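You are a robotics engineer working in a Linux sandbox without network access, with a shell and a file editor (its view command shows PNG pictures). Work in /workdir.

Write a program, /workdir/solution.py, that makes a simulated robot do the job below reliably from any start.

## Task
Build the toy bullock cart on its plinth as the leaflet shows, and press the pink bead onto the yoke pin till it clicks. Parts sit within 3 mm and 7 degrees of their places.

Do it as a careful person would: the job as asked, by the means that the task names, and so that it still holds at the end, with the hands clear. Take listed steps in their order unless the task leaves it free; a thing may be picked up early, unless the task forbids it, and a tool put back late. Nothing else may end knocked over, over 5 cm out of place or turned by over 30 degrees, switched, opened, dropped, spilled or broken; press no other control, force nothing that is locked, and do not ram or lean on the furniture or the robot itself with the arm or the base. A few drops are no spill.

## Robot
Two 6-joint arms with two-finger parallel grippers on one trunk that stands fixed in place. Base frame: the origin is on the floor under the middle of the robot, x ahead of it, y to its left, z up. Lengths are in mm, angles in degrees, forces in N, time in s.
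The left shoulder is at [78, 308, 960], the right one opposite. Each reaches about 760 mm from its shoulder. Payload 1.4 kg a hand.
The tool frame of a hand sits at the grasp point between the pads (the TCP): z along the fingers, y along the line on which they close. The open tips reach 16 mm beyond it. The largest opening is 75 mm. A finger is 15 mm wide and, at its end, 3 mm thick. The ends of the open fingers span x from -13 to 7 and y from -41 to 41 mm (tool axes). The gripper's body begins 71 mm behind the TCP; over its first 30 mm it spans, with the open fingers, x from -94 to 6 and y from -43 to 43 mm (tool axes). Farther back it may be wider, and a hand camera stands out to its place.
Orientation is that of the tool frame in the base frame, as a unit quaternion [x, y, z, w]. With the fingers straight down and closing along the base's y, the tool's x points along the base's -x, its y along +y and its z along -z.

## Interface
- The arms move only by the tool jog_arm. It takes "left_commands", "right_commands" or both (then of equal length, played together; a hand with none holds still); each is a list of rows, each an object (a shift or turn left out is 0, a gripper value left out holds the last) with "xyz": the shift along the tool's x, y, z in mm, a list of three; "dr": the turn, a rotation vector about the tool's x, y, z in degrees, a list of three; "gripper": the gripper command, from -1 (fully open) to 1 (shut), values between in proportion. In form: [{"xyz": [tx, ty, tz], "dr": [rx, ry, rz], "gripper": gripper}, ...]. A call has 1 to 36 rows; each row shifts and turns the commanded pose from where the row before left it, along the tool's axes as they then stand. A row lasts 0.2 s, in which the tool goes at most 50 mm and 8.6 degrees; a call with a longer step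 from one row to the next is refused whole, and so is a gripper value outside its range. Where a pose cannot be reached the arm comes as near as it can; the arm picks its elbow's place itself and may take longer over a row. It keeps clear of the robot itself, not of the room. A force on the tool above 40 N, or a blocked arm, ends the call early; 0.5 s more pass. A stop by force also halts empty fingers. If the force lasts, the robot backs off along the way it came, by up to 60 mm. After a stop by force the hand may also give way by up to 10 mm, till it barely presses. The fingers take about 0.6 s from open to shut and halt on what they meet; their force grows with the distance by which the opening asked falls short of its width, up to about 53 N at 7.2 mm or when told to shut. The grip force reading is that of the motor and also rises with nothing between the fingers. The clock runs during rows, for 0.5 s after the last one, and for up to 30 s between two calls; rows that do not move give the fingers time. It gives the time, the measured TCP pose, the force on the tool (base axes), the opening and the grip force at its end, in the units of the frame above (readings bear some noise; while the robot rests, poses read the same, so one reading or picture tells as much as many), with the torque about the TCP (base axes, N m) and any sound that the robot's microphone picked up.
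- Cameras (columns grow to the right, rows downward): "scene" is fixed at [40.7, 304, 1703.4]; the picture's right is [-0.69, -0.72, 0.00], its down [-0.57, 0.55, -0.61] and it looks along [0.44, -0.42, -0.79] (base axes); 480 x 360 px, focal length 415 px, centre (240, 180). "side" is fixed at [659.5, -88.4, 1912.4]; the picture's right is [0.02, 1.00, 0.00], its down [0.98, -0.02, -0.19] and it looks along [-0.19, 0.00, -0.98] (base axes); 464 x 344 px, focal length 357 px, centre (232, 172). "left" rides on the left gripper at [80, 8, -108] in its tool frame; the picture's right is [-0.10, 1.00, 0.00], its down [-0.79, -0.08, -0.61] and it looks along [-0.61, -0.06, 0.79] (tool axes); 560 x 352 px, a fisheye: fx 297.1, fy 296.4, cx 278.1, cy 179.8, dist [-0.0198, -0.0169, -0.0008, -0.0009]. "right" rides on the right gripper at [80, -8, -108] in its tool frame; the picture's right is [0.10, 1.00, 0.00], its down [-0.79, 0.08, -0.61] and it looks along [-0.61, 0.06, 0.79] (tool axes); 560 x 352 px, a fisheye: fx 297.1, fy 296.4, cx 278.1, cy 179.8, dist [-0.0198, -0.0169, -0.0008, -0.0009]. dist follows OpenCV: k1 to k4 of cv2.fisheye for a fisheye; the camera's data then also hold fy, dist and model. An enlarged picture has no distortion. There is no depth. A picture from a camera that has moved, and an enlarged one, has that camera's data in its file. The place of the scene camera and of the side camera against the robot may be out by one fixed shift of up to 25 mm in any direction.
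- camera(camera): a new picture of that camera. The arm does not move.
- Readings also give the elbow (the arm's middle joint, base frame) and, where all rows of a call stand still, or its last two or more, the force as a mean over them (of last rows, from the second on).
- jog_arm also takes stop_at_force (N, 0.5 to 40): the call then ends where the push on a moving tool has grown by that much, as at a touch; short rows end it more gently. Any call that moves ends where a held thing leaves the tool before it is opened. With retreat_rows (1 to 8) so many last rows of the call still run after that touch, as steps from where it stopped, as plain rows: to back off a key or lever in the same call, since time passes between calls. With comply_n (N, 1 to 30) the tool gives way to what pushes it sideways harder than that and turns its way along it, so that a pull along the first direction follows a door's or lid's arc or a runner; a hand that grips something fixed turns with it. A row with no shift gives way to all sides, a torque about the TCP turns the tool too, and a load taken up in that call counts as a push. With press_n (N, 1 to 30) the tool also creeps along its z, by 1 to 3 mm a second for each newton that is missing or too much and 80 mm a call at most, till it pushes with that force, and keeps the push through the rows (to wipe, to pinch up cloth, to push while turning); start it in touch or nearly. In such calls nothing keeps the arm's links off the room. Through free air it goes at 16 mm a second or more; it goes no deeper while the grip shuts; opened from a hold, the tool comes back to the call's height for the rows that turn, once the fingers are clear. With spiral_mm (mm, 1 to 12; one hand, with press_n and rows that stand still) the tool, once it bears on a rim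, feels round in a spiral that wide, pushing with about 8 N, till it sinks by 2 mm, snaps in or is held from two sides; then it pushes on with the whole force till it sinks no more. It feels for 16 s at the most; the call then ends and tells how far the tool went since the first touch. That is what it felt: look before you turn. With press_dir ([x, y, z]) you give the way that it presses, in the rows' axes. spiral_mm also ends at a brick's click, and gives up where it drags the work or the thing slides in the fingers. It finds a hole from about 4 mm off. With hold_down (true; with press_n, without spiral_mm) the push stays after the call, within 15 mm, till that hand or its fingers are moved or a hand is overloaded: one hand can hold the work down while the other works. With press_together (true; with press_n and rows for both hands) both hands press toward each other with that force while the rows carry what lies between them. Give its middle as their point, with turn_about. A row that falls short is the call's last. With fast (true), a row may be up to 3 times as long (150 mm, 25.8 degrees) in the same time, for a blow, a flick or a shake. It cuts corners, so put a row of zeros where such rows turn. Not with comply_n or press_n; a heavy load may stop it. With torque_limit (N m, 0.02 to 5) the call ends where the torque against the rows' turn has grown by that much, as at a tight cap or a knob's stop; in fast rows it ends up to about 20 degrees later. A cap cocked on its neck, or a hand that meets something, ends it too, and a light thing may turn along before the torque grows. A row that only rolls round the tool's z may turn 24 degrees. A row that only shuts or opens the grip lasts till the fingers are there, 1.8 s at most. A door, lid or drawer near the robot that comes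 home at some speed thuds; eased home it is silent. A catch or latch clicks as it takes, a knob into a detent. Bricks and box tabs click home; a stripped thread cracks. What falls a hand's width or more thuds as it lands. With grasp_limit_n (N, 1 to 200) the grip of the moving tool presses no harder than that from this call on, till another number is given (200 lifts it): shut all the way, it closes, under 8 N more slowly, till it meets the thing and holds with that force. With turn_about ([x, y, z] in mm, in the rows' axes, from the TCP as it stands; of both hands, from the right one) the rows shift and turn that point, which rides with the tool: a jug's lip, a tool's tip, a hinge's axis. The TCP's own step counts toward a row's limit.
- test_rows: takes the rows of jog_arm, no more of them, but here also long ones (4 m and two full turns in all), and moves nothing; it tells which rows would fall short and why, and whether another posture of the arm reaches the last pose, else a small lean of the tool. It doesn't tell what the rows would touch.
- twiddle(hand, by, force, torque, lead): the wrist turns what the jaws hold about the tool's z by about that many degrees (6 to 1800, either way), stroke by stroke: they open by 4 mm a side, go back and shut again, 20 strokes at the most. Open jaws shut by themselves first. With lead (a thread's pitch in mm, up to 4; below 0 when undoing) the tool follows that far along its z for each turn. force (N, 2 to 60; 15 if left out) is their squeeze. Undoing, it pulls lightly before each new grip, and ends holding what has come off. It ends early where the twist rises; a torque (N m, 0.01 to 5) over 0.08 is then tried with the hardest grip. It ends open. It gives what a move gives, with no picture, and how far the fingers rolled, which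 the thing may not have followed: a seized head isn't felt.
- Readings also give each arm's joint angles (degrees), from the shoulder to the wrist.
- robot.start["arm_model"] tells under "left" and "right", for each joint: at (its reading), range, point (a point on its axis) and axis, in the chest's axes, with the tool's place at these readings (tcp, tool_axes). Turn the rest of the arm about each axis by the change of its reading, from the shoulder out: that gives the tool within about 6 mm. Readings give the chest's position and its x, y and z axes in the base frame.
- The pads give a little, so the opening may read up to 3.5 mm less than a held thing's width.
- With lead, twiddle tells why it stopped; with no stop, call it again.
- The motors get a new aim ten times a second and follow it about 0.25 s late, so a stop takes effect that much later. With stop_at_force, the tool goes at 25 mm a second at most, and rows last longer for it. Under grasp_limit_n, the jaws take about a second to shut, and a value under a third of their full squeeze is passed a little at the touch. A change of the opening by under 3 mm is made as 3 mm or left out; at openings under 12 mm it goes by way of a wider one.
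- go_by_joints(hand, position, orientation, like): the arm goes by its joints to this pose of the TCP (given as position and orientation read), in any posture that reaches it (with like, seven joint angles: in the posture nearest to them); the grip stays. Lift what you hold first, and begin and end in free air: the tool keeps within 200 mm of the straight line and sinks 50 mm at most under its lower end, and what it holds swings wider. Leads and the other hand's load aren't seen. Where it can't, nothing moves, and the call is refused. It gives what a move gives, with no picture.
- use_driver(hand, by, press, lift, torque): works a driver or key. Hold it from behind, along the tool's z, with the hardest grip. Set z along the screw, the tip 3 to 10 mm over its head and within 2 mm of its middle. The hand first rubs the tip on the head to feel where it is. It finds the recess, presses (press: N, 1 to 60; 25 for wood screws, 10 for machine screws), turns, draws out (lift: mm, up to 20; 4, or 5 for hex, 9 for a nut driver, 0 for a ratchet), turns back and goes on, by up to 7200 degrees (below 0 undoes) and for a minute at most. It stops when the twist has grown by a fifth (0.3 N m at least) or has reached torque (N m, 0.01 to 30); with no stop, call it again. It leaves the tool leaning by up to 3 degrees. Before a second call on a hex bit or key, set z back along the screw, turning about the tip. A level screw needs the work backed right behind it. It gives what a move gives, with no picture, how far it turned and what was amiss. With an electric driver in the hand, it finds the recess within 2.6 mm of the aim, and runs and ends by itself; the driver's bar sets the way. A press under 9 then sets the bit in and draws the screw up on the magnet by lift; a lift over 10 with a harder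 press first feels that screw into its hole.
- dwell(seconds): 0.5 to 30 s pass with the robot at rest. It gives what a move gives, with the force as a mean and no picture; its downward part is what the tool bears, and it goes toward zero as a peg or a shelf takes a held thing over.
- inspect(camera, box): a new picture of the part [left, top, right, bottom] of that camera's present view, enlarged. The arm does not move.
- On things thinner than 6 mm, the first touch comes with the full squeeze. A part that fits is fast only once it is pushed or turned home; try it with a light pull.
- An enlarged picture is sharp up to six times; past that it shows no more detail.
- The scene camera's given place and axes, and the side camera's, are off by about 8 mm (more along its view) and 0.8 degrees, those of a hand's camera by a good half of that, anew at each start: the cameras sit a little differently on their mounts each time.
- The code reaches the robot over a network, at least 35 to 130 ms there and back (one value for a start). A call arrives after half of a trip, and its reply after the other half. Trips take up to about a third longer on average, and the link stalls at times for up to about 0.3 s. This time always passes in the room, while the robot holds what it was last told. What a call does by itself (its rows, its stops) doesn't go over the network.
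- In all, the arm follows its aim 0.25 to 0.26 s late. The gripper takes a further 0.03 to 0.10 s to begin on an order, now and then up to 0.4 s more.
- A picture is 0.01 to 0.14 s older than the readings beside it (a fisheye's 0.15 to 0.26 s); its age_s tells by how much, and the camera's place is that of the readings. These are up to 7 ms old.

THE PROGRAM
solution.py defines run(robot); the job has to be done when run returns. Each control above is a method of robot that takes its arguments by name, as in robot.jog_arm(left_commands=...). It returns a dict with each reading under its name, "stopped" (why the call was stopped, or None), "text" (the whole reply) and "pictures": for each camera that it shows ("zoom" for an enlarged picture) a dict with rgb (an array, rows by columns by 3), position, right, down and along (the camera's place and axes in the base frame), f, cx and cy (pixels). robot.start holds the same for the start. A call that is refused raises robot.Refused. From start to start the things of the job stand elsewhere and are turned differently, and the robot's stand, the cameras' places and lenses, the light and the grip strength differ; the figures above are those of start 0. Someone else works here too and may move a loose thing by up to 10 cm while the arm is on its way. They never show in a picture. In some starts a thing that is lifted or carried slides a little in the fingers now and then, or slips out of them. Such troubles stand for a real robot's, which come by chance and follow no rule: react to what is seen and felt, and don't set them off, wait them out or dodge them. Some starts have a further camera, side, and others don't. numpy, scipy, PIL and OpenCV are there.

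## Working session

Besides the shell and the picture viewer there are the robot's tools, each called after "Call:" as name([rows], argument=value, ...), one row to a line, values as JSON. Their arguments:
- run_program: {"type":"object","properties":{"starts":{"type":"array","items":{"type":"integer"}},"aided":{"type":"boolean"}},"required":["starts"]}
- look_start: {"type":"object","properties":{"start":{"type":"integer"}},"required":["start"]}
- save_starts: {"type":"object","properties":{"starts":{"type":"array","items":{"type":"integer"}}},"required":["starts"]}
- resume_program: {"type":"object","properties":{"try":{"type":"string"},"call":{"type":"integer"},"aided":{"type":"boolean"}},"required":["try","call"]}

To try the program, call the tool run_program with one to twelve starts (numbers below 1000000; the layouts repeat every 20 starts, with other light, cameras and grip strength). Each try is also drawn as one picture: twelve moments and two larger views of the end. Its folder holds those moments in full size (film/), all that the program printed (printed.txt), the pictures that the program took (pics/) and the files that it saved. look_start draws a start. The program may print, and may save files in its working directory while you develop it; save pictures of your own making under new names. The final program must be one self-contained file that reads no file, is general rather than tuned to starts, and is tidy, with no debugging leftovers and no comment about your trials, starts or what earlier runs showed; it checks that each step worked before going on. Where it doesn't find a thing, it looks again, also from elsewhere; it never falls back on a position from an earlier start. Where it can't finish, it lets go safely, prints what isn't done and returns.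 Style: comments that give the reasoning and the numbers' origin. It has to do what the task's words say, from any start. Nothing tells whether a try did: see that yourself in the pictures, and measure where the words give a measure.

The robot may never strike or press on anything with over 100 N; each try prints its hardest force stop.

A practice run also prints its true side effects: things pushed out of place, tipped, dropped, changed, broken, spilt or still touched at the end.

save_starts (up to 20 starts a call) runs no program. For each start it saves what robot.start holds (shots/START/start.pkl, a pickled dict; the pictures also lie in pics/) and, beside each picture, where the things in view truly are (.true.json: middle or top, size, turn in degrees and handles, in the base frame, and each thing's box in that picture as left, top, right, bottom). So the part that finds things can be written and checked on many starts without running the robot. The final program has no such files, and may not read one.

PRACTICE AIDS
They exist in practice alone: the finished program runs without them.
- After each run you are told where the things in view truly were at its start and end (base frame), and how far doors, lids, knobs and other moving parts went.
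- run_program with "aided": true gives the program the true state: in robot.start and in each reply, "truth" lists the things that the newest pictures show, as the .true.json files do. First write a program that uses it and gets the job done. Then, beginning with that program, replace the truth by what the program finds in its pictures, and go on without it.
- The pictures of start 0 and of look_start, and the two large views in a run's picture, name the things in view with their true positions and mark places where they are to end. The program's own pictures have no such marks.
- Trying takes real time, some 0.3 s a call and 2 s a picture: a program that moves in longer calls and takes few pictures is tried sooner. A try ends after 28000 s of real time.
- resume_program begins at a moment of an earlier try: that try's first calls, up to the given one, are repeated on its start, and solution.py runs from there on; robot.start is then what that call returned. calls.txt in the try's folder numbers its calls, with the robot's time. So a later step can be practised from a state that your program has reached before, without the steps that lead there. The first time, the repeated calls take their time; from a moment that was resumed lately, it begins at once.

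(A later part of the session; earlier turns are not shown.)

```bash
cd /workdir && cat src/h_move.py; cat x4.py; cat hook.py
```

```text
# ---------------------------------------------------------------- getting about, and looking

def around(point, radius):
    return point + radius * SPREAD_OUT


class Robot:
    """Both arms and all cameras, with what is known of the things."""

    PARKED = np.array([75, -5, 95, 80, 0, 0]) * DEG       # the left hand up and out to its side
    APART = 60      # a little nearer to each other, the robot holds the arms back by itself

    def __init__(self, robot):
        self.world = World()
        self.hands = [Hand(self.world, robot, name) for name in ('left', 'right')]
        self.cameras = [Camera(self.world, robot, name) for name in ('scene', 'side') if name in robot.start['pictures']]
        self.not_at = {name: [] for name in self.world.kinds}      # places that looked right from afar, and weren't

    def other(self, hand):
        return self.hands[hand is self.hands[0]]

    @staticmethod
    def balls(hand, joints, opening):
        """The balls that cover an arm and what it holds, in each of these postures."""
        centres, radii = arm_balls(hand.side, joints, np.full(len(joints), opening))
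        tools = link_poses(hand.side, joints)[-1]
        if hand.held is not None:
            points = hand.held.shape.points
            points = np.vstack([points[(steps(100, 1) * len(points)).astype(int)], hand.held.shape.extremes[::2]])
            centres = np.hstack([centres, carry(tools @ hand.held.local, points)])
            radii = np.r_[radii, np.full(len(points), 2)]
        return carry(hand.true_pose(tools) @ inverse(tools), centres), radii

    def gaps_between_arms(self, hand, joints, others=()):
        """For each posture, the gap to the other arm as it stands and in the other postures given."""
        other = self.other(hand)
        (mine, radii), (theirs, their_radii) = (
            (centres[:, few], radii[few]) for centres, radii in (
                self.balls(hand, joints, OPEN), self.balls(other, np.array([other.joints, *others]), other.width))
            for few in [(radii > 10) | (np.arange(len(radii)) % 6 == 0)])
        gaps = [(cdist(mine.reshape(-1, 3), centres) - their_radii).min(1) for centres in theirs]
        return (np.min(gaps, 0).reshape(len(joints), -1) - radii).min(1)

    def way_to(self, hand, goal, opening):
        """Postures that lead to the goal clear of all things, by raising the arm at either end if need be. The other
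        arm is in the way only if it holds something. Returns the room to spare, the path and all postures along it."""
        room, best = Room(self.world, hand.held), (-np.inf,)
        detours = [(first, last, 0) for first, last in sorted(itertools.product((0, 6, 13, 22, 34), repeat=2), key=sum)]
        for first, last, aside in detours + [(up, up, aside) for aside in (20, 40) for up in (0, 13)]:
            ends = [joints + DEG * np.array([hand.side * aside, -up, 0, 0, 0, 0])
                    for joints, up in ((hand.joints, first), (goal, last)) if up or aside]
            path = [hand.joints, *np.clip(np.reshape(ends, (-1, 6)), LOWEST - 5 * DEG, HIGHEST), goal]
            joints = np.vstack([np.linspace(a, b, int(abs(b - a).max() / (2 * DEG)) + 2) for a, b in zip(path, path[1:])])
            centres, radii = self.balls(hand, joints, max(opening, hand.width))
            gaps = room.gaps(centres, radii)
            if self.other(hand).held is not None:
                gaps = np.minimum(gaps, self.gaps_between_arms(hand, joints) - self.APART + Room.FAR)
            # Near its ends a way can't be clearer than they are.
            travel = np.r_[0, np.cumsum(np.linalg.norm(np.diff(centres[:, 0], axis=0), axis=1))]
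            needed = np.minimum(np.minimum(gaps[0] + 0.15 * travel, gaps[-1] + 0.15 * (travel[-1] - travel)), Room.FAR) - 4
            if (gaps - needed).min() > best[0]:
                best = (gaps - needed).min(), path[1:], joints
            if best[0] >= 0:
                break
        return best

    def travel(self, hand, goal, opening=None, elbow_room=50):
        """Takes an arm through free air to a posture. The other arm makes way, and leaves it that much room there."""
        if not np.all(np.isfinite(goal)):
            raise Trouble('the place is out of reach')
        _, path, joints = self.way_to(hand, goal, hand.width if opening is None else opening)
        gaps = self.gaps_between_arms(hand, joints)
        if gaps.min() < min(self.APART, gaps[0] - 5) or gaps[-1] < self.APART + elbow_room:
            self.park(self.other(hand))
        hand.go(path, opening=opening)

    def park(self, hand):
        """Takes an empty hand out of the way; a part is never carried beyond the table."""
        goal = self.PARKED * (hand.side, 1, 1, 1, 1, 1)
        if hand.held is None and abs(goal - hand.joints).max() > 5 * DEG:
            hand.go(self.way_to(hand, goal, hand.width)[1])

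    def viewpoints(self, hand, target, distances, steep, others):
        """For each direction of sight, the handiest posture in which the arm is clear of all else, with its cost."""
        azimuth, down, distance, roll = (grid.ravel() for grid in np.meshgrid(
            np.arange(-180, 180, 15) * DEG, np.arange(12, 90, 11) * DEG, distances, np.arange(0, 360, 30) * DEG, indexing='ij'))
        # The fingers fill one half of the picture, so the target goes into the other half.
        cameras = (shift(target) @ turn(Z, azimuth) @ turn(Y, down + 90 * DEG) @ turn(Z, roll)
                   @ shift(-distance[:, None] * Z) @ turn(X, -(10 + distance / 40) * DEG))
        joints = hand.joints_for(cameras @ inverse(hand.camera.local))
        costs = np.nan_to_num(strain(joints) + ((down / DEG - steep) / 25) ** 2 + (distance - distances[0]) / 150
                              + 0.6 * np.linalg.norm(joints - hand.joints, axis=-1), nan=np.inf, posinf=np.inf)
        by_roll = costs.reshape(-1, 12)
        usable = np.flatnonzero(by_roll < np.sort(by_roll)[:, 3:4])
        if len(usable) and self.other(hand).held is not None:
            usable = usable[self.gaps_between_arms(hand, joints[usable], others) > self.APART + 5]
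        if len(usable):
            usable = usable[Room(self.world).gaps(*self.balls(hand, joints[usable], OPEN)) > 22]
        best = {(azimuth[k], down[k]): k for k in usable[np.argsort(-costs[usable])]}
        return [(costs[k], hand, joints[k]) for k in best.values()]

    def rank_views(self, hands, target, distances, steep, judge=None, sights=(), others=()):
        """Postures of these hands, if empty, in which the camera looks at the target from about that steeply above
        (degrees), best first. The judge tells the cost of what a camera would see; earlier lines of sight are shunned."""
        options = sum((self.viewpoints(hand, target, distances, steep, others) for hand in hands if hand.held is None), [])
        ranked, real = [], self.world.remember()
        for cost, hand, joints in sorted(options, key=lambda option: option[0])[:60]:
            if cost < min([option[0] for option in ranked], default=np.inf) or len(ranked) < 4:
                hand.stand(joints, OPEN)
                sight = unit(target - hand.camera.pose()[:3, 3])
                cost += sum(5 * np.exp(-(angle_between(sight, other) / (30 * DEG)) ** 2) for other in sights)
                ranked.append((cost + (0 if judge is None else judge(hand.camera)), hand, joints, sight))
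                self.world.restore(real)
        return sorted(ranked, key=lambda option: option[0])

    def take_view(self, ranked, sights):
        """Goes to the first of these views to which there is a clear way. Returns its camera, or None."""
        for _, hand, joints, sight in ranked[:8]:
            if self.way_to(hand, joints, OPEN)[0] > -8:
                self.travel(hand, joints, OPEN, 0)
                sights.append(sight)
                return hand.camera

    def view(self, things, points, distances, steep, sights):
        """Brings a hand's camera to where a picture of these points shows most of these things."""
        def judge(camera):
            shown = [min(1, e.worth.sum() / 30) for e in self.world.edges(camera.preview(points), things, 50)]
            return 8 * (1 - sum(shown) / len(things))

        target = (points.min(0) + points.max(0)) / 2
        return self.take_view(self.rank_views(self.hands, target, distances, steep, judge if things else None, sights), sights)

    def look(self, camera, points, *focus):
        return self.read(camera.zoom(points), *focus)

    def read(self, picture, *focus):
        """Corrects the belief by a picture. If a thing in focus doesn't fit, the picture is read again, allowing for
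        a small and then a large jolt. The picture then tells each thing's support."""
        world, camera = self.world, picture.camera
        things = [thing for thing in world.scenery if isinstance(thing, Thing) and (not focus or thing.large or any(
            np.linalg.norm(thing.middle() - other.middle()) < other.shape.reach + 60 for other in focus))]
        things += [finger for hand in self.hands for finger in hand.fingers if camera.hand is not None]
        before, best, strays = world.remember(), -np.inf, []
        for jolt in (0, 1, 3):
            for hand in self.hands:     # the joints have some play even at rest
                hand.wander(0.7 + 12 * jolt ** 2 * (hand is camera.hand or hand.held in focus))
            for thing in strays:
                thing.jolt(jolt)
            edges = world.track(picture, things)
            support = {e.thing: e.support for e in edges}
            worth = sum(support.get(thing, world.FAIR) for thing in focus) - 0.03 * jolt
            if worth > best:
                best, picture.support, after = worth, support, world.remember()
                picture.edges, picture.jolt = edges, jolt  # DEV
            world.restore(before)
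            strays += [thing for thing in focus if support.get(thing, 1) < thing.good - 0.05 * (jolt > 0) and thing not in strays]
            if all(picture.support.get(thing, 1) >= thing.good - 0.07 * (jolt > 0) for thing in focus):
                break
        world.restore(after)
        return picture

    def allowed(self, thing):
        """Where a thing can be: the trays stand to either side, the leaflet behind."""
        low, high = {'left tray': ((280, 50), (800, 570)), 'right tray': ((280, -600), (800, -80)), 'plinth': ((230, -350), (800, 300)),
                     'leaflet': ((680, -500), (1100, 500))}.get(thing.name, ((200, -750), (850, 750)))

        def allowed(points):
            fine = np.all((points[..., :2] > low) & (points[..., :2] < high), -1)
            if not thing.large:
                fine = fine & self.world.on_table(points, (8, 40))
            for place in self.not_at[thing.name]:
                fine = fine & (np.linalg.norm((points - place)[..., :2], axis=-1) > 18)
            return fine
        return allowed

    def seek_in(self, pictures, things):
        world = self.world
        all_odds = [Odds(picture, world.scenery) for picture in pictures]
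        for thing in things:
            if thing not in world.scenery and world.find(thing, all_odds, self.allowed(thing)):
                # Of a tray, a look from afar is enough.
                thing.checked = thing.large and thing is not world.plinth
                if thing.large:
                    for picture in pictures:
                        world.track(picture, [other for other in world.scenery if other.rides_on(thing)])

    @staticmethod
    def patch(x, y, half_x, half_y):
        return np.array([(x + a, y + b, z) for a in (-half_x, half_x) for b in (-half_y, half_y) for z in (TABLE_TOP, TABLE_TOP + 60)])

    def search(self, things):
        """Seeks whichever of these things have no known place: with the fixed cameras, then from above with a hand."""
        world = self.world

        def missing():
            return [thing for thing in things if thing not in world.scenery]

        for camera in self.cameras:
            if missing():
                for hand in self.hands:
                    self.park(hand)
                pictures = [self.look(camera, self.patch(520, y, 260, 250)) for y in (-400, -30, 340)]
                wide = camera.zoom(self.patch(620, 0, 400, 700) + 250 * np.outer(np.arange(8) == 7, Z))
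                if world.table not in world.scenery:
                    world.see_table(pictures + [wide])
                    self.seek_in(pictures, [world.left_tray, world.right_tray, world.plinth])
                    self.seek_in([wide], [world.leaflet])
                if camera.name == 'scene':      # the things found so far have corrected the camera's place
                    world.see_table(pictures + [wide])
                self.seek_in(pictures, things)
        edge = world.table.pose()[0, 3] + world.table.shape.points[:, 0].min()
        places = [np.array([edge + x, y, TABLE_TOP + 20]) for x in (110, 330) for y in (-480, -240, 0, 240, 480)]
        while missing() and places:
            # The search spreads from where the thing was last seen or, at first, from the side where such parts are kept.
            first = missing()[0]
            hint = first.middle() if first.local[:3, 3].any() else (500, 350 if first.name in ('linchpin', 'bead') else -450, TABLE_TOP)
            points = self.patch(*places.pop(np.argmin(np.linalg.norm(np.subtract(places, hint), axis=1)))[:2], 140, 150)
            camera = self.view([], points, (300, 360), 70, [])
            if camera is not None:
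                self.seek_in([self.look(camera, points)], things)
        return not missing()

    def refind(self, thing, picture, radius):
        """Finds a thing anew near its believed place, however it may lie there."""
        world, place, before = self.world, thing.middle(), self.world.remember()
        end_for_end = shift(thing.shape.middle) @ turn(X, np.pi) @ shift(-thing.shape.middle)
        believed = [(None, thing.pose())] + [(None, thing.pose() @ end_for_end)] * thing.kind.round
        world.hide(thing)
        found = world.find(thing, [Odds(picture, world.scenery)],
                           lambda points: np.linalg.norm((points - place)[..., :2], axis=-1) < radius, believed)
        if not found:
            world.restore(before)
        thing.checked = found
        return found

    def spot(self, camera, thing, points):
        """Whether a thing shows about where it is believed to be; in doubt it is sought anew around there."""
        picture = self.look(camera, points, thing)
        thing.support = picture.support.get(thing, 0)
        return thing.support >= thing.good or self.refind(thing, picture, 20 + thing.shape.reach / 2)

    def inspect_closely(self, thing):
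        """Whether the thing is near its believed place. One clear view is enough, or two poor ones that agree."""
        sights, places, reach = [], [], thing.shape.reach
        for _ in range(3):
            points = around(thing.middle(), reach + 40)
            camera = self.view([thing], points, reach + np.array([170, 240, 320]), 70 if thing.parent is None else 50, sights)
            if camera is None:
                break
            if (self.spot(camera, thing, points) if thing.large else self.refind(thing, self.look(camera, points), 45)
                    ) or self.refind(thing, self.look(camera, around(thing.middle(), reach + 120)), 150):
                agrees = any(np.linalg.norm(thing.middle() - place) < 5 for place in places)
                if thing.support > thing.good - (0.12 if agrees else 0.03):
                    return True
                places.append(thing.middle())
            elif not places and (thing.parent is None or len(sights) > 1):
                break
        return False

    def locate(self, thing):
        """Makes sure, from near by, where and how a thing lies."""
        if isinstance(thing.parent, Thing):
            self.locate(thing.parent)
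        for _ in range(5):
            if thing in self.world.scenery and thing.checked:
                return
            if not self.search([thing]):
                break
            thing.checked = self.inspect_closely(thing)
            if not thing.checked:
                self.not_at[thing.name].append(thing.middle())
                self.world.lose(thing)
        self.not_at[thing.name] = []
        if not (thing in self.world.scenery and thing.checked):
            raise Trouble(f'the {thing.name} is nowhere to be seen')


def experiment(job):
    import os, json, sys
    start = os.getcwd().split('start')[-1]
    plan = json.load(open('/workdir/plan.json'))
    plan = plan.get(start, plan.get('all', {}))
    if 'only' in plan:
        steps = {name: stations for name, stations in leaflet_steps(job.world)}
        old = dict(job.steps)
        job.steps = [(name, old.get(name, steps[name])[:count]) for name, count in plan['only']]
    job.PATIENCE = plan.get('patience', 4)
    while True:
        try:
            return job.build()
        except Trouble:
            name = job.next_step()[0]
            log('TROUBLE', 'giving up on', name)
            if name in ('plinth', 'bed', 'check') or not plan.get('skip'):
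                raise
            job.steps = [step for step in job.steps if step[0] != name]
            job.free_hands(True)


def run(robot):
    import sys; sys.path.insert(0,'/workdir'); import hook
    hook.main(globals(),robot)
"""dev hook: appended to the built solution; records replies, draws pictures, logs"""
import sys,os,time,pickle,numpy as np,cv2
sys.path.insert(0,'/workdir')
import dev
LOG=[]
class Rec:
    def __init__(s,robot): s.robot=robot; s.start=robot.start; s.Refused=robot.Refused; s.n=0; s.t=0; s.t0=time.time(); s.limit=json.load(open('/workdir/plan.json')).get('limit',9000); s.f=open('replies.pkl','wb'); pickle.dump(('start',{},robot.start),s.f)
    def __getattr__(s,name):
        def call(**k):
            if time.time()-s.t0>s.limit: raise TimeoutError
            r=getattr(s.robot,name)(**k); s.n+=1; s.t=r.get('t',s.t); pickle.dump((name,k,r),s.f); s.f.flush(); s.last=r; return r
        return call
class Replay:
    class Refused(Exception): pass
    def __init__(s,run,upto=10**9): s.f=open('/workdir/runs/%s/replies.pkl'%run,'rb'); s.start=pickle.load(s.f)[2]; s.n=0; s.t=0; s.upto=upto
    def __getattr__(s,name):
        def call(**k):
            if s.n>=s.upto: raise EOFError
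            n,k0,r=pickle.load(s.f); s.n+=1; s.t=r.get('t',s.t); s.last=r
            if n!=name: raise EOFError('diverged at %d: %s vs %s'%(s.n,n,name))
            return r
        return call
def install(ns,robot,draw='o'):
    t0=time.time(); np.set_printoptions(suppress=True,linewidth=200,legacy='1.25')
    LOG[:]=[open('log.txt','w')]
    def log(*w):
        print('[%d %.0f/%.0f]'%(robot.n,robot.t,time.time()-t0),*w,flush=True,file=LOG[0])
        if w and w[0]=='TROUBLE': print(robot.n,*w[1:])
    ns['log']=log
    if draw: os.makedirs(draw,exist_ok=True)
    look=ns['Robot'].read
    def look2(self,picture,*focus):
        p=look(self,picture,*focus); camera=p.camera
        if draw:
            p.raw=robot.last['pictures']['zoom']['rgb']
            im=dev.overlay(self.world,p,scale=1.5,flip=camera.hand is not None,edges=getattr(p,'edges',[]))
            cv2.imwrite('%s/%04d.jpg'%(draw,robot.n),im[...,::-1],[1,88])
        log('    look',camera.name,'j%d'%p.jolt,' '.join('%s %.2f'%(t.name.split()[-1][:5],v) for t,v in p.support.items() if t in focus or v<.45 and t.name!='finger'))
        return p
    ns['Robot'].read=look2
    find=ns['World'].find
    def find2(self,thing,odds,allowed,*a):
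        del ns['DEBUG'][:]; r=find(self,thing,odds,allowed,*a); b=sorted(ns['DEBUG'],key=lambda d:-d[3])[:2]
        log('    find',thing.name,r,(thing.middle().round(),thing.pose()[:3,2].round(2)) if r else '',['%.0f %.2f %.0f'%d[1:4] for d in b]); return r
    ns['World'].find=find2
    return log


import io,types,traceback,json,glob
def dump(ns,job,path):
    class P(pickle.Pickler):
        def persistent_id(s,o):
            if isinstance(o,(Rec,Replay)): return ('robot',)
            if isinstance(o,type) and ns.get(o.__name__) is o and o.__module__==ns['Job'].__module__: return ('class',o.__name__)
            for k,v in named.items():
                if o is v: return ('obj',k)
        def reducer_override(s,o):
            if type(o).__module__==ns['Job'].__module__ and ns.get(type(o).__name__) is type(o):
                return (blank,(type(o),),o.__dict__)
            return NotImplemented
    w=job.world; named={}
    for k,v in w.kinds.items(): named['k'+k]=v; named['s'+k]=v.shape
    ids={id(v):k for k,v in named.items()}
    def pid(s,o):
        if isinstance(o,(Rec,Replay)): return ('robot',)
        if isinstance(o,type) and ns.get(o.__name__) is o and o.__module__==ns['Job'].__module__: return ('class',o.__name__)
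        if id(o) in ids: return ('obj',ids[id(o)])
    P.persistent_id=pid
    P(open(path,'wb')).dump(job)
def blank(c): return object.__new__(c)
def load(ns,robot,path):
    kinds=ns['make_kinds']()
    class U(pickle.Unpickler):
        def persistent_load(s,p):
            if p[0]=='robot': return robot
            if p[0]=='class': return ns[p[1]]
            return kinds[p[1][1:]] if p[1][0]=='k' else kinds[p[1][1:]].shape
    return U(open(path,'rb')).load()
def main(ns,robot,draw='o'):
    robot=Rec(robot); log=install(ns,robot,draw); os.makedirs('ck',exist_ok=True); job=None
    t=robot.start.get('t',0)
    if t>0:   # resumed: take the checkpoint with this robot time
        for f in sorted(glob.glob('/workdir/runs/*/ck/*.json'),reverse=True):
            c=json.load(open(f))
            if c['start']==os.getcwd().split('start')[-1] and abs(c['t']-t)<0.06:
                job=load(ns,robot,f[:-5]+'.pkl'); robot.n=c['n']; robot.t=t; log('resumed',f); break
        else: print('no checkpoint for t',t); return
    def checkpoint(job):
        dump(ns,job,'ck/%04d.pkl'%robot.n); json.dump(dict(t=robot.t,n=robot.n,start=os.getcwd().split('start')[-1]),open('ck/%04d.json'%robot.n,'w')); log('CHECKPOINT',robot.n,len(job.fitted))
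    ns['checkpoint']=checkpoint
    job=job or ns['Job'](robot)
    try: ns.get('experiment',ns['Job'].build)(job); end='DONE'
    except Exception as e: traceback.print_exc(file=LOG[0]); end='FAILED %r'%e
    log(end); print(end,'fitted',len(job.fitted),'calls',robot.n,'t %.0f'%robot.t)
```

```bash
cd /workdir && cat src/b_parts.py src/e_world.py
```

```text
# ---------------------------------------------------------------- what things look like
# Sizes in mm, measured in enlarged pictures of the parts.

# Usual colour (RGB), and how much brightness and hue vary with the light (as logarithms).
PAINTS = {
    'unknown': (90, 90, 90, 1.2, 0.6),
    'table': (82, 102, 119, 0.4, 0.1),
    'tray': (157, 119, 79, 0.3, 0.09),
    'maroon': (84, 42, 34, 0.35, 0.15),
    'black': (30, 22, 20, 0.5, 0.17),
    'hole': (50, 26, 13, 0.5, 0.4),
    'peg': (165, 128, 86, 0.35, 0.11),
    'orange': (215, 113, 44, 0.25, 0.2),
    'red': (130, 42, 28, 0.35, 0.28),
    'yellow': (160, 118, 33, 0.35, 0.27),
    'green': (50, 92, 49, 0.35, 0.2),
    'blue': (49, 69, 119, 0.35, 0.2),
    'pink': (176, 68, 107, 0.35, 0.2),
    'white': (186, 175, 159, 0.3, 0.08),
    'paper': (180, 170, 159, 0.3, 0.08),
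    'brass': (100, 80, 42, 0.5, 0.22),
    'skin': (145, 85, 50, 0.3, 0.15),
    'grey': (66, 63, 62, 0.6, 0.08),
}
PAINT_NUMBER = {name: number for number, name in enumerate(PAINTS)}

TABLE_TOP = 740
TRAY_HEIGHT = 16
PLINTH_HALF = np.array([138, 64])
SLAB, POST_TOP = ~15.50, ~66.00          # heights of the plinth's top and of its posts
POCKET_X, POCKET_Y, POCKET_FLOOR = ~62.00, ~38.00, ~9.50
BED_X = ~-71.60                        # where the middle of the bed lies on the plinth
PEG_X = ~51.40                         # the plinth's pegs, from the middle of the bed
DECK, DECK_HALF = ~8.98, np.array([60, 30])       # thickness of the bed, and half its length and width
STAKE_X, STAKE_Y, RIDER_X = ~43.98, ~22.50, ~22.01
AXLE_Z, PIN_Y = ~-7.65, ~59.42            # the axle's height, and the cross holes in it
HUB, BOLSTER = ~9.90, ~30.08             # half the length of a hub, and of the block that it rests against
YOKE_X, POLE_TOP, SEAT_TOP = ~165.10, ~8.35, ~14.24
STAKE_TOP = ~39.83
BACK = ~47.55                          # height of the axis of a bullock's body


def peg(length, radius=2.5):
    """The profile of a peg with a pointed end, up to the shoulder at height 0."""
    return [(0, -length, 'peg'), (~1.38, -length, 'peg'), (radius, ~1.46 - length, 'peg'), (radius, 0, 'peg')]


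def plinth_shape():
    (long, wide), half_x, half_y = PLINTH_HALF, ~35.50, ~13.50
    back, front = POCKET_X - half_x, POCKET_X + half_x
    solids = [box('maroon', (-long, back), (-wide, wide), (0, SLAB)), box('maroon', (front, long), (-wide, wide), (0, SLAB)),
              box('maroon', (back, front), (-wide, wide), (0, POCKET_FLOOR))]
    for ys in ((-wide, -POCKET_Y - half_y), (half_y - POCKET_Y, POCKET_Y - half_y), (POCKET_Y + half_y, wide)):
        solids.append(box('maroon', (back, front), ys, (POCKET_FLOOR, SLAB)))
    for side, zs in itertools.product((1, -1), ((~0.08, ~1.70), (~10.88, ~12.29))):       # lines of the painted band
        solids.append(box('peg', (-135, 135), (side * wide, side * (wide + 0.05)), zs))
    for x in (BED_X - PEG_X, BED_X + PEG_X):
        solids.append(Lathe('black', [(~9.19, SLAB), (~7.63, ~21.39), (~5.84, ~39.26), (~7.64, ~58.57), (~7.95, POST_TOP),
                                      (2.6, POST_TOP), (2.6, ~73.13, 'peg'), (1.5, 74.7, 'peg'), (0, 74.7, 'peg')], shift(x, 0, 0)))
    solids.append(Lathe('black', [(~6.29, SLAB), (~4.41, ~22.24), (~2.87, ~38.53), (~4.60, ~58.88), (~5.61, POST_TOP), (0, POST_TOP)],
                        shift(BED_X + YOKE_X, 0, 0)))
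    return Shape(solids, 1.5, 3)


def bed_shape():
    (long, wide), pole, block, seat, stub, pin = DECK_HALF, ~5.12, ~7.51, ~3.01, ~4.87, ~2.46
    solids = [box('orange', (-long, long), (-wide, wide), (0, DECK)),
              box('orange', (long, 234 - long), (-pole, pole), (0, POLE_TOP)),
              box('maroon', (-block, block), (-BOLSTER, BOLSTER), (~-15.82, 0)),
              box('peg', (YOKE_X - seat, YOKE_X + seat), (-seat, seat), (POLE_TOP, SEAT_TOP)),
              Lathe('peg', [(pin, SEAT_TOP), (pin, ~23.26), (1.6, 25), (0, 25)], shift(YOKE_X, 0, 0))]
    for side in (1, -1):
        solids += [Lathe('peg', [(stub, BOLSTER), (stub, ~68.39), (3, 71), (0, 71)], along(side * Y, (0, 0, AXLE_Z))),
                   mouth((0, side * PIN_Y, AXLE_Z + stub - 0.1), ~2.08)]
        solids += [mouth((x, y, DECK), ~2.91) for x, y in ((side * PEG_X, 0), (side * RIDER_X, 0), (0, side * STAKE_Y),
                                                        (STAKE_X, side * STAKE_Y), (-STAKE_X, side * STAKE_Y))]
    return Shape(solids)


def wheel_shape():
    inner, side, tyre, outer, bore, nose, belly = ~33.83, ~3.97, ~2.99, ~41.34, ~6.40, ~8.27, ~10.69
    shoulder, lip = ~2.41, ~40.26
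    solids = [Lathe('red', [(inner, -side), (lip, -side), (outer, -tyre), (outer, tyre, 'black'), (lip, side), (inner, side),
                            (inner, -side)]),
              Lathe('green', [(bore, -HUB), (nose, -HUB), (belly, -shoulder), (belly, shoulder), (nose, HUB), (bore, HUB),
                              (bore, -HUB)])]
    for angle in np.arange(8) * 45 * DEG:
        way = np.array([np.cos(angle), np.sin(angle), 0])
        solids.append(rod('yellow', 10 * way, inner * way, ~2.17))
    return Shape(solids, 1.5)


def linchpin_shape():
    pin, length, top = ~1.88, ~10.96, ~18.18
    return Shape([Lathe('brass', [(0, -length), (~0.42, -length), (pin, ~-9.94), (pin, 0), (~4.73, 0), (~5.62, ~1.41), (~5.93, ~13.45),
                                  (~3.97, top), (0, top)])], 0.6, 1.5)


def stake_shape(paint):
    return Shape([Lathe(paint, peg(9) + [
        (~5.78, 0), (~5.82, ~3.99), (~4.70, ~7.69, 'black'), (~5.61, ~11.70), (~5.86, ~26.07), (~4.90, ~31.95), (~5.48, ~35.53, 'black'),
        (~5.53, ~35.59), (~6.02, STAKE_TOP), (~2.39, STAKE_TOP), (~2.59, ~48.97, 'peg'), (~0.62, 52, 'peg'), (0, 52, 'peg')])], 0.8, 2)


def churn_shape():
    return Shape([Lathe('blue', peg(9) + [
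        (~7.89, 0), (~12.12, ~5.63), (~13.70, ~13.89), (~13.38, ~16.99, 'white'), (~12.13, ~21.99), (~5.98, ~30.43), (~6.81, ~35.01),
        (~9.11, ~39.53), (~9.47, ~45.95), (0, 47)])])


def driver_shape():
    top = ~64.45
    return Shape([Lathe('white', peg(9) + [
        (~10.92, 0), (~11.96, ~5.98), (~10.42, ~20.04), (~10.28, ~23.86, 'pink'), (~10.98, ~34.04), (~4.96, ~40.92), (~7.18, ~43.78, 'skin'),
        (~7.97, ~53.33, 'skin'), (~8.98, ~53.08, 'pink'), (~12.15, ~57.24, 'pink'), (~9.76, top, 'pink'), (0, top, 'pink')])])


def bead_shape():
    top = ~19.07
    return Shape([Lathe('pink', [(0, 0), (~2.69, 0, 'hole'), (~6.39, 0), (~7.58, ~3.48), (~7.47, ~13.99), (~6.07, ~15.77), (~3.43, top),
                                 (0, top)])], 0.6, 1.5)


def rail_shape():
    return Shape([box('green', (-56, 56), (-6, 6), (0, 8))] + [mouth((x, 0, 8), ~2.75) for x in (-STAKE_X, 0, STAKE_X)])


def yoke_shape():
    long, wide, high, hole = ~57.81, ~5.70, ~6.67, ~3.33
    return Shape([box('blue', (-long, long), (-wide, wide), (0, high)), box('hole', (-hole, hole), (-hole, hole), (high, high + 0.04))])


def bullock_shape():
    long, wide, base = ~34.40, ~13.03, ~6.64
    solids = [box('green', (-long, long), (-wide, wide), (0, base)),
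              Lathe('white', [(0, ~-37.72), (~7.62, ~-36.77), (~12.35, ~-31.29), (~13.70, ~-17.76), (~14.11, ~-15.85, 'yellow'),
                              (~14.15, ~2.20, 'red'), (~13.64, ~4.06, 'yellow'), (~13.68, ~17.03), (~12.15, ~24.72), (0, ~37.16)],
                    along(X, (0, 0, BACK))),
              ball('white', (~13.16, 0, ~62.35), ~7.78),
              rod('white', (~20.85, 0, ~49.59), (~45.58, 0, ~54.70), ~7.92, ~7.30),
              Lathe('white', [(0, ~-1.93), (~3.97, 0), (~8.46, ~7.07), (~5.07, ~23.40), (~4.36, ~27.40, 'black'), (0, 24, 'black')],
                    along((1, 0, ~-0.62), (~44.94, 0, ~60.72))),
              rod('black', (~-39.39, 0, ~49.51), (~-39.58, 0, ~25.95), 1.3)]
    for side in (1, -1):
        horn = [(~48.12, side * ~4.40, ~62.57), (~48.11, side * ~10.83, ~68.79), (~48.07, side * ~11.20, ~77.50), (~49.17, side * ~6.34, 85)]
        solids += [rod('orange', horn[i], horn[i + 1], 2.6 - 0.6 * i, 2 - 0.6 * i) for i in range(3)]
        solids += [Lathe('white', [(~3.75, base), (~3.55, ~10.47, 'black'), (~2.95, ~19.56), (~5.59, 42)], shift(x, side * ~6.98, 0))
                   for x in (~19.90, ~-24.00)]
    return Shape(solids, 1.3)


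# The trays: origin in the middle of the top; x runs from the near edge to the far one.
LEFT_HOLES = [(~-110.05, ~65.11), (~-110.04, ~0.04)]
RIGHT_HOLES = [(~-85.12, ~-49.90), (~-85.26, ~-108.16)]
BED_AT = (65, 60, 20)
WHEELS_AT = [(-50, 65.5, 29.2), (-50, -59.5, 29.2)]
STAKES_AT = [(x, y, 0) for x in (-105.5, -55.5) for y in (105, 55, 5)]       # the first and the last are yellow
RAILS_AT = [(-0.5, 63, 8), (44.5, 63, 8)]
YOKE_AT = (89.5, 63.5, 8)
TRAY_HALF = np.array([140, 135])


def tray_shape(holes, radius, battens):
    return Shape([box('tray', *np.outer(TRAY_HALF, (-1, 1)), (-TRAY_HEIGHT, 0))] + [mouth((x, y, 0), radius) for x, y in holes]
                 + [box('tray', xs, (y - 3, y + 3), (0, height)) for xs, y, height in battens], 2, 4)


def left_tray_shape():
    return tray_shape(LEFT_HOLES, ~2.48, [((~29.78, ~100.30), y, BED_AT[2]) for y in (~26.59, ~97.05)])


def right_tray_shape():
    return tray_shape(RIGHT_HOLES, ~3.26, [((~-18.69, ~108.78), y, YOKE_AT[2]) for y in (~40.96, ~85.80)])


# A finger in tool axes, with its pad at y = 0. Each level is z, then the spans in x and in y.
FINGER = np.array([(-71, -85, 7, 3, 23), (-56.2, -69.3, 8.5, 3.2, 22.5), (-12.8, -31.8, 8, 0.85, 5.9), (14.6, -7.2, 7, 0, 2.4),
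                   (16, -3.4, 4.7, 0, 1.8)])


def finger_spans(z):
    return [np.interp(z, FINGER[:, 0], span) for span in FINGER.T[1:]]


def finger_shape(side):
    rings = [[(x, side * y, level[0]) for x in level[1:3] for y in level[3:]] for level in FINGER]
    return Shape([Block('grey', low + high) for low, high in zip(rings, rings[1:])], 1, 3)


def palm_shape():
    """The gripper's body, with the camera on its stalk and the motor that rolls it."""
    return Shape([box('grey', (-94, 6), (-50, 50), (-90, -71)), rod('grey', (-44, 0, -90), (-44, 0, -200), 29),
                  box('grey', (-20, 76), (-9, 9), (-124, -114))], 8, 8)


def leaflet_shape():
    """A board that leans back on a stand. The origin is the middle of its lower edge."""
    wide, back, high = ~210.00, ~143.00, ~270.00
    return Shape([Block('paper', [(x + thick, y, z) for x, z in ((0, 0), (back, high)) for thick in (0, 3) for y in (-wide, wide)]),
                  box('paper', (3, ~190.00), (-wide, wide), (0, 3))], 4, 8)


# ---------------------------------------------------------------- the things of the job

class Kind:
    """A shape with the ways in which it comes to rest, each as its own direction that then points up (it may be put
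    down in the first few, the steady ones), its number of equal positions about z, and where it can be pinched."""

    ROUND = 24

    def __init__(self, shape, rests, steady=1, folds=1, pinches=(), yaws=np.arange(0, 360, 15), flips=(0,)):
        self.shape, self.pinches, self.grasps, self.round = shape, pinches, None, folds == self.ROUND
        self.copies = np.vstack([turn(Z, np.arange(folds) * 2 * np.pi / folds) @ turn(X, flip * DEG) for flip in flips])
        rests = [inverse(along(up)) if abs(unit(up)[2]) < 1 else turn(X, np.arccos(up[2])) for up in rests]
        turns = [turn(Z, DEG * yaws[:1 if self.round and abs(rest[2, 2]) > 0.999 else None]) @ rest for rest in rests]
        self.turns, self.steady_turns = np.vstack(turns), np.vstack([some[::2] for some in turns[:steady]])


def lying(degrees):
    """The upward direction of a turned part that lies with its top end raised by that angle."""
    return np.cos(degrees * DEG), 0, np.sin(degrees * DEG)


def pinches_round(axis, point, across, cost=0.0):
    """Pinches (point, line of closing, cost) all round a turned stretch."""
    return [(point, turn(axis, angle * DEG)[:3, :3] @ across, cost) for angle in range(0, 180, 15)]


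BY_EDGES = 5     # the cost of such a pinch


def bar_pinches(places, height):
    """A bar is best held by two faces; if the arm can't reach so, two opposite edges will do."""
    return [((x, 0, height / 2), (0, np.cos(angle * DEG), np.sin(angle * DEG)), cost + BY_EDGES * (angle % 90 > 0)) for x, cost in places
            for angle in (0, 90, 12, -12, 22, -22, 32, -32)]


def make_kinds():
    askew, bar, endless, neck = np.arange(-18, 19, 6), [Z, Y, -Y, -Z], Kind.ROUND, unit((24.7, 0, 5.1))

    def turned(shape, rests, steady, *heights):
        return Kind(shape, rests, steady, endless, [((0, 0, z), Y, cost) for z, cost in heights])

    return {
        'leaflet': Kind(leaflet_shape(), [Z], yaws=askew),
        'left tray': Kind(left_tray_shape(), [Z], yaws=askew),
        'right tray': Kind(right_tray_shape(), [Z], yaws=askew),
        'plinth': Kind(plinth_shape(), [Z], 1, 1, pinches_round(Z, (BED_X + PEG_X, 0, 61), Y), np.arange(0, 360, 10)),
        'bullock': Kind(bullock_shape(), [Z, Y, -Y, (-0.79, 0, 0.62)], 3, 1,
                        [pinch for x in (-24, -12, -3, 8) for pinch in pinches_round(X, (x, 0, BACK), Y, -min(x + 12, 0) / 8)]
                        + pinches_round(neck, (37, 0, 52.9), Y, 4)[::2] + [((x, y, 3.3), Z, 4) for x in (-2, 30) for y in (-6, 6)]
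                        + [((x, y, 21), X if y else Y, 4) for x in (19.9, -24) for y in (-7, 0, 7)]),
        'bed': Kind(bed_shape(), [(-0.09, 0, 1), Z, -Z], 1, 1, [((x, 0, DECK / 2), Y, 0) for x in (-20, 20)]
                    + [pinch for y in (-46, 46) for pinch in pinches_round(Y, (0, y, AXLE_Z), X, 3)]),
        'wheel': Kind(wheel_shape(), [lying(80), lying(-80), X], 2, endless, [((37, 0, 0), Z, 0)], flips=(0, 180)),
        'linchpin': turned(linchpin_shape(), [lying(0), Z, -Z, lying(22)], 1, (9, 0)),
        'driver': turned(driver_shape(), [lying(0), Z, -Z], 1, (57.5, 0.3), (31, 0), (9, 0.5)),
        'churn': turned(churn_shape(), [lying(-8), Z, -Z, lying(28)], 1, (42.5, 0), (14.5, 0.3)),
        'red stake': turned(stake_shape('red'), [lying(0), Z], 1, (34, 0), (22, 0.2)),
        'yellow stake': turned(stake_shape('yellow'), [lying(0), Z], 1, (34, 0), (22, 0.2)),
        'rail': Kind(rail_shape(), bar, 3, 2, bar_pinches([(0, 0), (10, 0.3), (30, 1)], 8)),
        'yoke': Kind(yoke_shape(), bar, 3, 2, bar_pinches([(12, 0.5), (17, 0), (34, 1)], 6.7)),
        'bead': turned(bead_shape(), [lying(0), Z, lying(78), -Z], 3, (9.5, 0)),
    }


class Thing(Node):
    def __init__(self, world, name):
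        self.kind = world.kinds[name]
        super().__init__(world, name, self.kind.shape)
        self.homes = []         # (tray, pose on it): where such a part is kept
        self.seats = []         # (base, pose on it): where it belongs
        self.checked = True     # false while its pose is only a guess from afar
        self.support = 0.0      # the share of its edges that showed when it was last found
        self.large = self.shape.reach > 140         # plinth, trays and leaflet, which can only stand flat on the table
        self.good = world.GOOD - 0.08 * (name in ('bullock', 'plinth', 'bed'))      # many of their edges are faint
        self.grips = []         # (hand, grasp): how it has been taken so far

    def jolt(self, size):
        """Allows for a push: what lies loose slides and turns; what is held or fitted may tilt, too."""
        if self.parent is None:
            level = 0.03 if self.large else 0.4
            self.loosen(size * np.array([level, level, 1]) * 150 / (60 + self.shape.reach), size * np.array([2.5, 2.5, level]))
        else:
            self.loosen(2.5 * size, 1.2 * size)


class World(Belief):
    """All things on the table, and how they are found in pictures."""

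    def __init__(self):
        super().__init__()
        self.kinds, self.hands = make_kinds(), []
        self.table = Node(self, 'table')
        self.leaflet, self.left_tray, self.right_tray, self.plinth = (
            Thing(self, name) for name in ('leaflet', 'left tray', 'right tray', 'plinth'))

        left, right, across = self.left_tray, self.right_tray, turn(Z, -90 * DEG)
        self.parts = []
        for name, tray, pose in (
                [('bed', left, shift(BED_AT) @ across)]
                + [('wheel', left, shift(place) @ along(X)) for place in WHEELS_AT]
                + [('red stake' if 0 < k < 5 else 'yellow stake', right, shift(place)) for k, place in enumerate(STAKES_AT)]
                + [('rail', right, shift(place) @ across) for place in RAILS_AT] + [('yoke', right, shift(YOKE_AT) @ across)]):
            self.parts.append(Thing(self, name))
            self.parts[-1].homes = [(tray, pose)]
            self.parts[-1].put(tray, pose, 1.5, np.array([1.2, 1.2, 0.4]))
        self.bed, self.racked = self.parts[0], list(self.parts)
        self.plinth_place, self.plinth_stops = np.eye(4), []        # where it is to stand, and where it may on the way
        for name, tray, holes in (('bullock', None, []), ('bullock', None, []), ('driver', right, RIGHT_HOLES),
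                                  ('churn', right, RIGHT_HOLES), ('bead', None, []), ('linchpin', left, LEFT_HOLES),
                                  ('linchpin', left, LEFT_HOLES)):
            self.parts.append(Thing(self, name))
            self.parts[-1].homes = [(tray, shift(*hole, 0)) for hole in holes]

    def named(self, name):
        return [part for part in self.parts if part.name == name]

    def hide(self, thing):
        self.scenery = [other for other in self.scenery if not other.rides_on(thing)]

    def lose(self, thing):
        """A thing that isn't where it was believed to be has no place till it is found again."""
        self.hide(thing)
        thing.hand_over(None)
        thing.checked = False

    def ground(self, points):
        """The height of what lies under the points: table, tray, plinth or bed."""
        height = np.full(points.shape[:-1], float(TABLE_TOP))
        for slab, half, top in ((self.left_tray, TRAY_HALF, 0), (self.right_tray, TRAY_HALF, 0), (self.plinth, PLINTH_HALF, SLAB),
                                (self.bed, DECK_HALF, DECK)):
            if slab in self.scenery and (slab is not self.bed or slab.parent is not None):
                height[np.all(abs(carry(inverse(slab.pose()), points)[..., :2]) < half, -1)] = slab.pose()[2, 3] + top
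        return height

    def settle(self, shape, poses):
        """The poses, raised or lowered till the shape just touches the ground."""
        points = carry(poses, shape.extremes)
        ground = TABLE_TOP if shape.reach > 140 else self.ground(points)
        return shift((ground - points[..., 2]).max(-1)[..., None] * Z) @ poses

    def on_table(self, points, margins):
        """Whether the points lie over the table, at least that far from its near edge and from its sides."""
        low, high = self.table.shape.points.min(0)[:2] + margins, self.table.shape.points.max(0)[:2] - margins
        points = carry(inverse(self.table.pose()), points)[..., :2]
        return np.all((points > low) & (points < high), -1)

    def see_table(self, pictures):
        """Takes the rectangle round all large blue patches before the robot for the table; its near edge sets the direction."""
        points = []
        for picture in pictures:
            hue = opponent(picture.reduced(2).rgb)[..., 1:]
            blue = cv2.morphologyEx(np.uint8(np.all((hue < (-0.05, -0.07)) & (hue > -0.5), -1)), cv2.MORPH_OPEN, np.ones((5, 5)))
            _, labels, sizes, _ = cv2.connectedComponentsWithStats(blue)
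            for label in np.flatnonzero(sizes[1:, 4] > 0.02 * blue.size):
                patch = picture.level_points(2 * np.argwhere(labels == label + 1)[:, ::-1] + 0.5, TABLE_TOP)
                if np.mean(np.all(abs(patch[:, :2] - (600, 0)) < (250, 500), 1)) > 0.1:
                    points.append(patch)
        points = np.vstack(points)
        points = points[(abs(points[:, 0] - 550) < 350) & (abs(points[:, 1]) < 900)]
        poses = shift(0, -50, TABLE_TOP) @ turn(Z, np.arange(-10, 10, 0.5) * DEG)
        points = carry(inverse(poses), points[ConvexHull(points[:, :2]).vertices])
        best = np.argmax(points[..., 0].min(1))
        (near, right, _), left = points[best].min(0), points[best, :, 1].max()
        self.table.shape = Shape([box('table', (near, near + 900), (right, left), (-1, 0))], 50, 100)
        self.place(self.table, None, poses[best], 0, 0)

    def place(self, thing, parent, local, degrees, mm):
        """Enters a thing as found there, with the parts that are racked on it or fitted to it."""
        thing.put(parent, local, degrees, mm)
        self.hide(thing)
        self.scenery += [thing] + [part for part in self.parts if part is not thing and part.rides_on(thing)]

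    def try_out(self, thing, odds, parent, local):
        """Enters a thing at a guessed pose and fits it to the picture. Returns the share of its edges found."""
        picture = odds.picture
        if parent is not None:
            self.place(thing, parent, local, 2, np.array([0.5, 0.5, 0.3]))
        elif thing.large:
            self.place(thing, None, local, np.array([0.1, 0.1, 8]), np.array([40, 40, 0.1]))
        else:
            # Near the edge of a tray it may well lean on that edge.
            uneven = np.ptp(self.ground(thing.shape.reach * SPREAD_OUT + carry(local, thing.shape.middle))) > 0
            self.place(thing, None, local, np.array([14, 14, 20] if uneven else [4, 4, 20]), np.array([25, 25, 5 if uneven else 1.2]))
        group = [other for other in self.scenery if other.rides_on(thing)]
        pixels = thing.shape.reach * picture.focal / picture.project(thing.middle())[1]
        moved = np.zeros(len(self.spread))
        for size in [size for size in (4, 2) if pixels > 25 * size]:
            moved = self.fit(picture.reduced(size), group, self.spread, moved, [(4, 3, 2.5, 2), (2.5, 2, 1.5)], 150)[0]
        _, self.spread, edges = self.fit(picture, group, self.spread, moved, [(3, 2.5, 2), (2, 1.5, 1.2)], 250)
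        return sum(e.support * e.worth.sum() for e in edges) / (sum(e.worth.sum() for e in edges) + 2)

    def find(self, thing, all_odds, allowed, believed=()):
        """Seeks a thing in these pictures, at the allowed points, and enters it if it is there."""
        shape, guesses = thing.shape, []
        for odds in all_odds:
            for seed in odds.seeds(shape, allowed, 2 if thing.large else 5):
                guesses += [(score, odds, None, pose) for score, pose in odds.best_poses(
                    shape, thing.kind.turns, seed, lambda poses: self.settle(shape, poses), 3)]
            for base, local in [*thing.homes, *thing.seats, *believed]:
                pose = local if base is None else base.pose() @ local
                if (base is None or base in self.scenery) and allowed(carry(pose, shape.middle)):
                    guesses.append((1.2 * odds.score(shape, pose[None], 1)[0], odds, base, local))
        before, best, least = self.remember(), (0, None), 0.12 * np.median([shape.face(way)[2] for way in (50, 100, 150)])
        for score, odds, parent, local in sorted(guesses, key=lambda guess: -guess[0])[:5 if thing.large else 15]:
            if 0.55 * score > best[0]:      # else it could hardly win
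                thing.support = support = self.try_out(thing, odds, parent, local)
                # Of two poses that fit alike, the one in a rack or seat is the likelier.
                merit = odds.score(shape, thing.pose()[None], 0.5)[0] * support ** 3 * (1 if parent is None else 1.3)
                DEBUG.append((thing.name, score, support, merit, thing.middle()))
                if support > self.FAIR + 0.05 and merit > max(best[0], least) and self.on_table(thing.middle(), (-5, 20)):
                    best = merit, self.remember()
                self.restore(before)
        if best[0] > 0:
            self.restore(best[1])
            for odds in all_odds:
                odds.add([other for other in self.scenery if other.rides_on(thing)])
        return best[0] > 0


DEBUG = []
```

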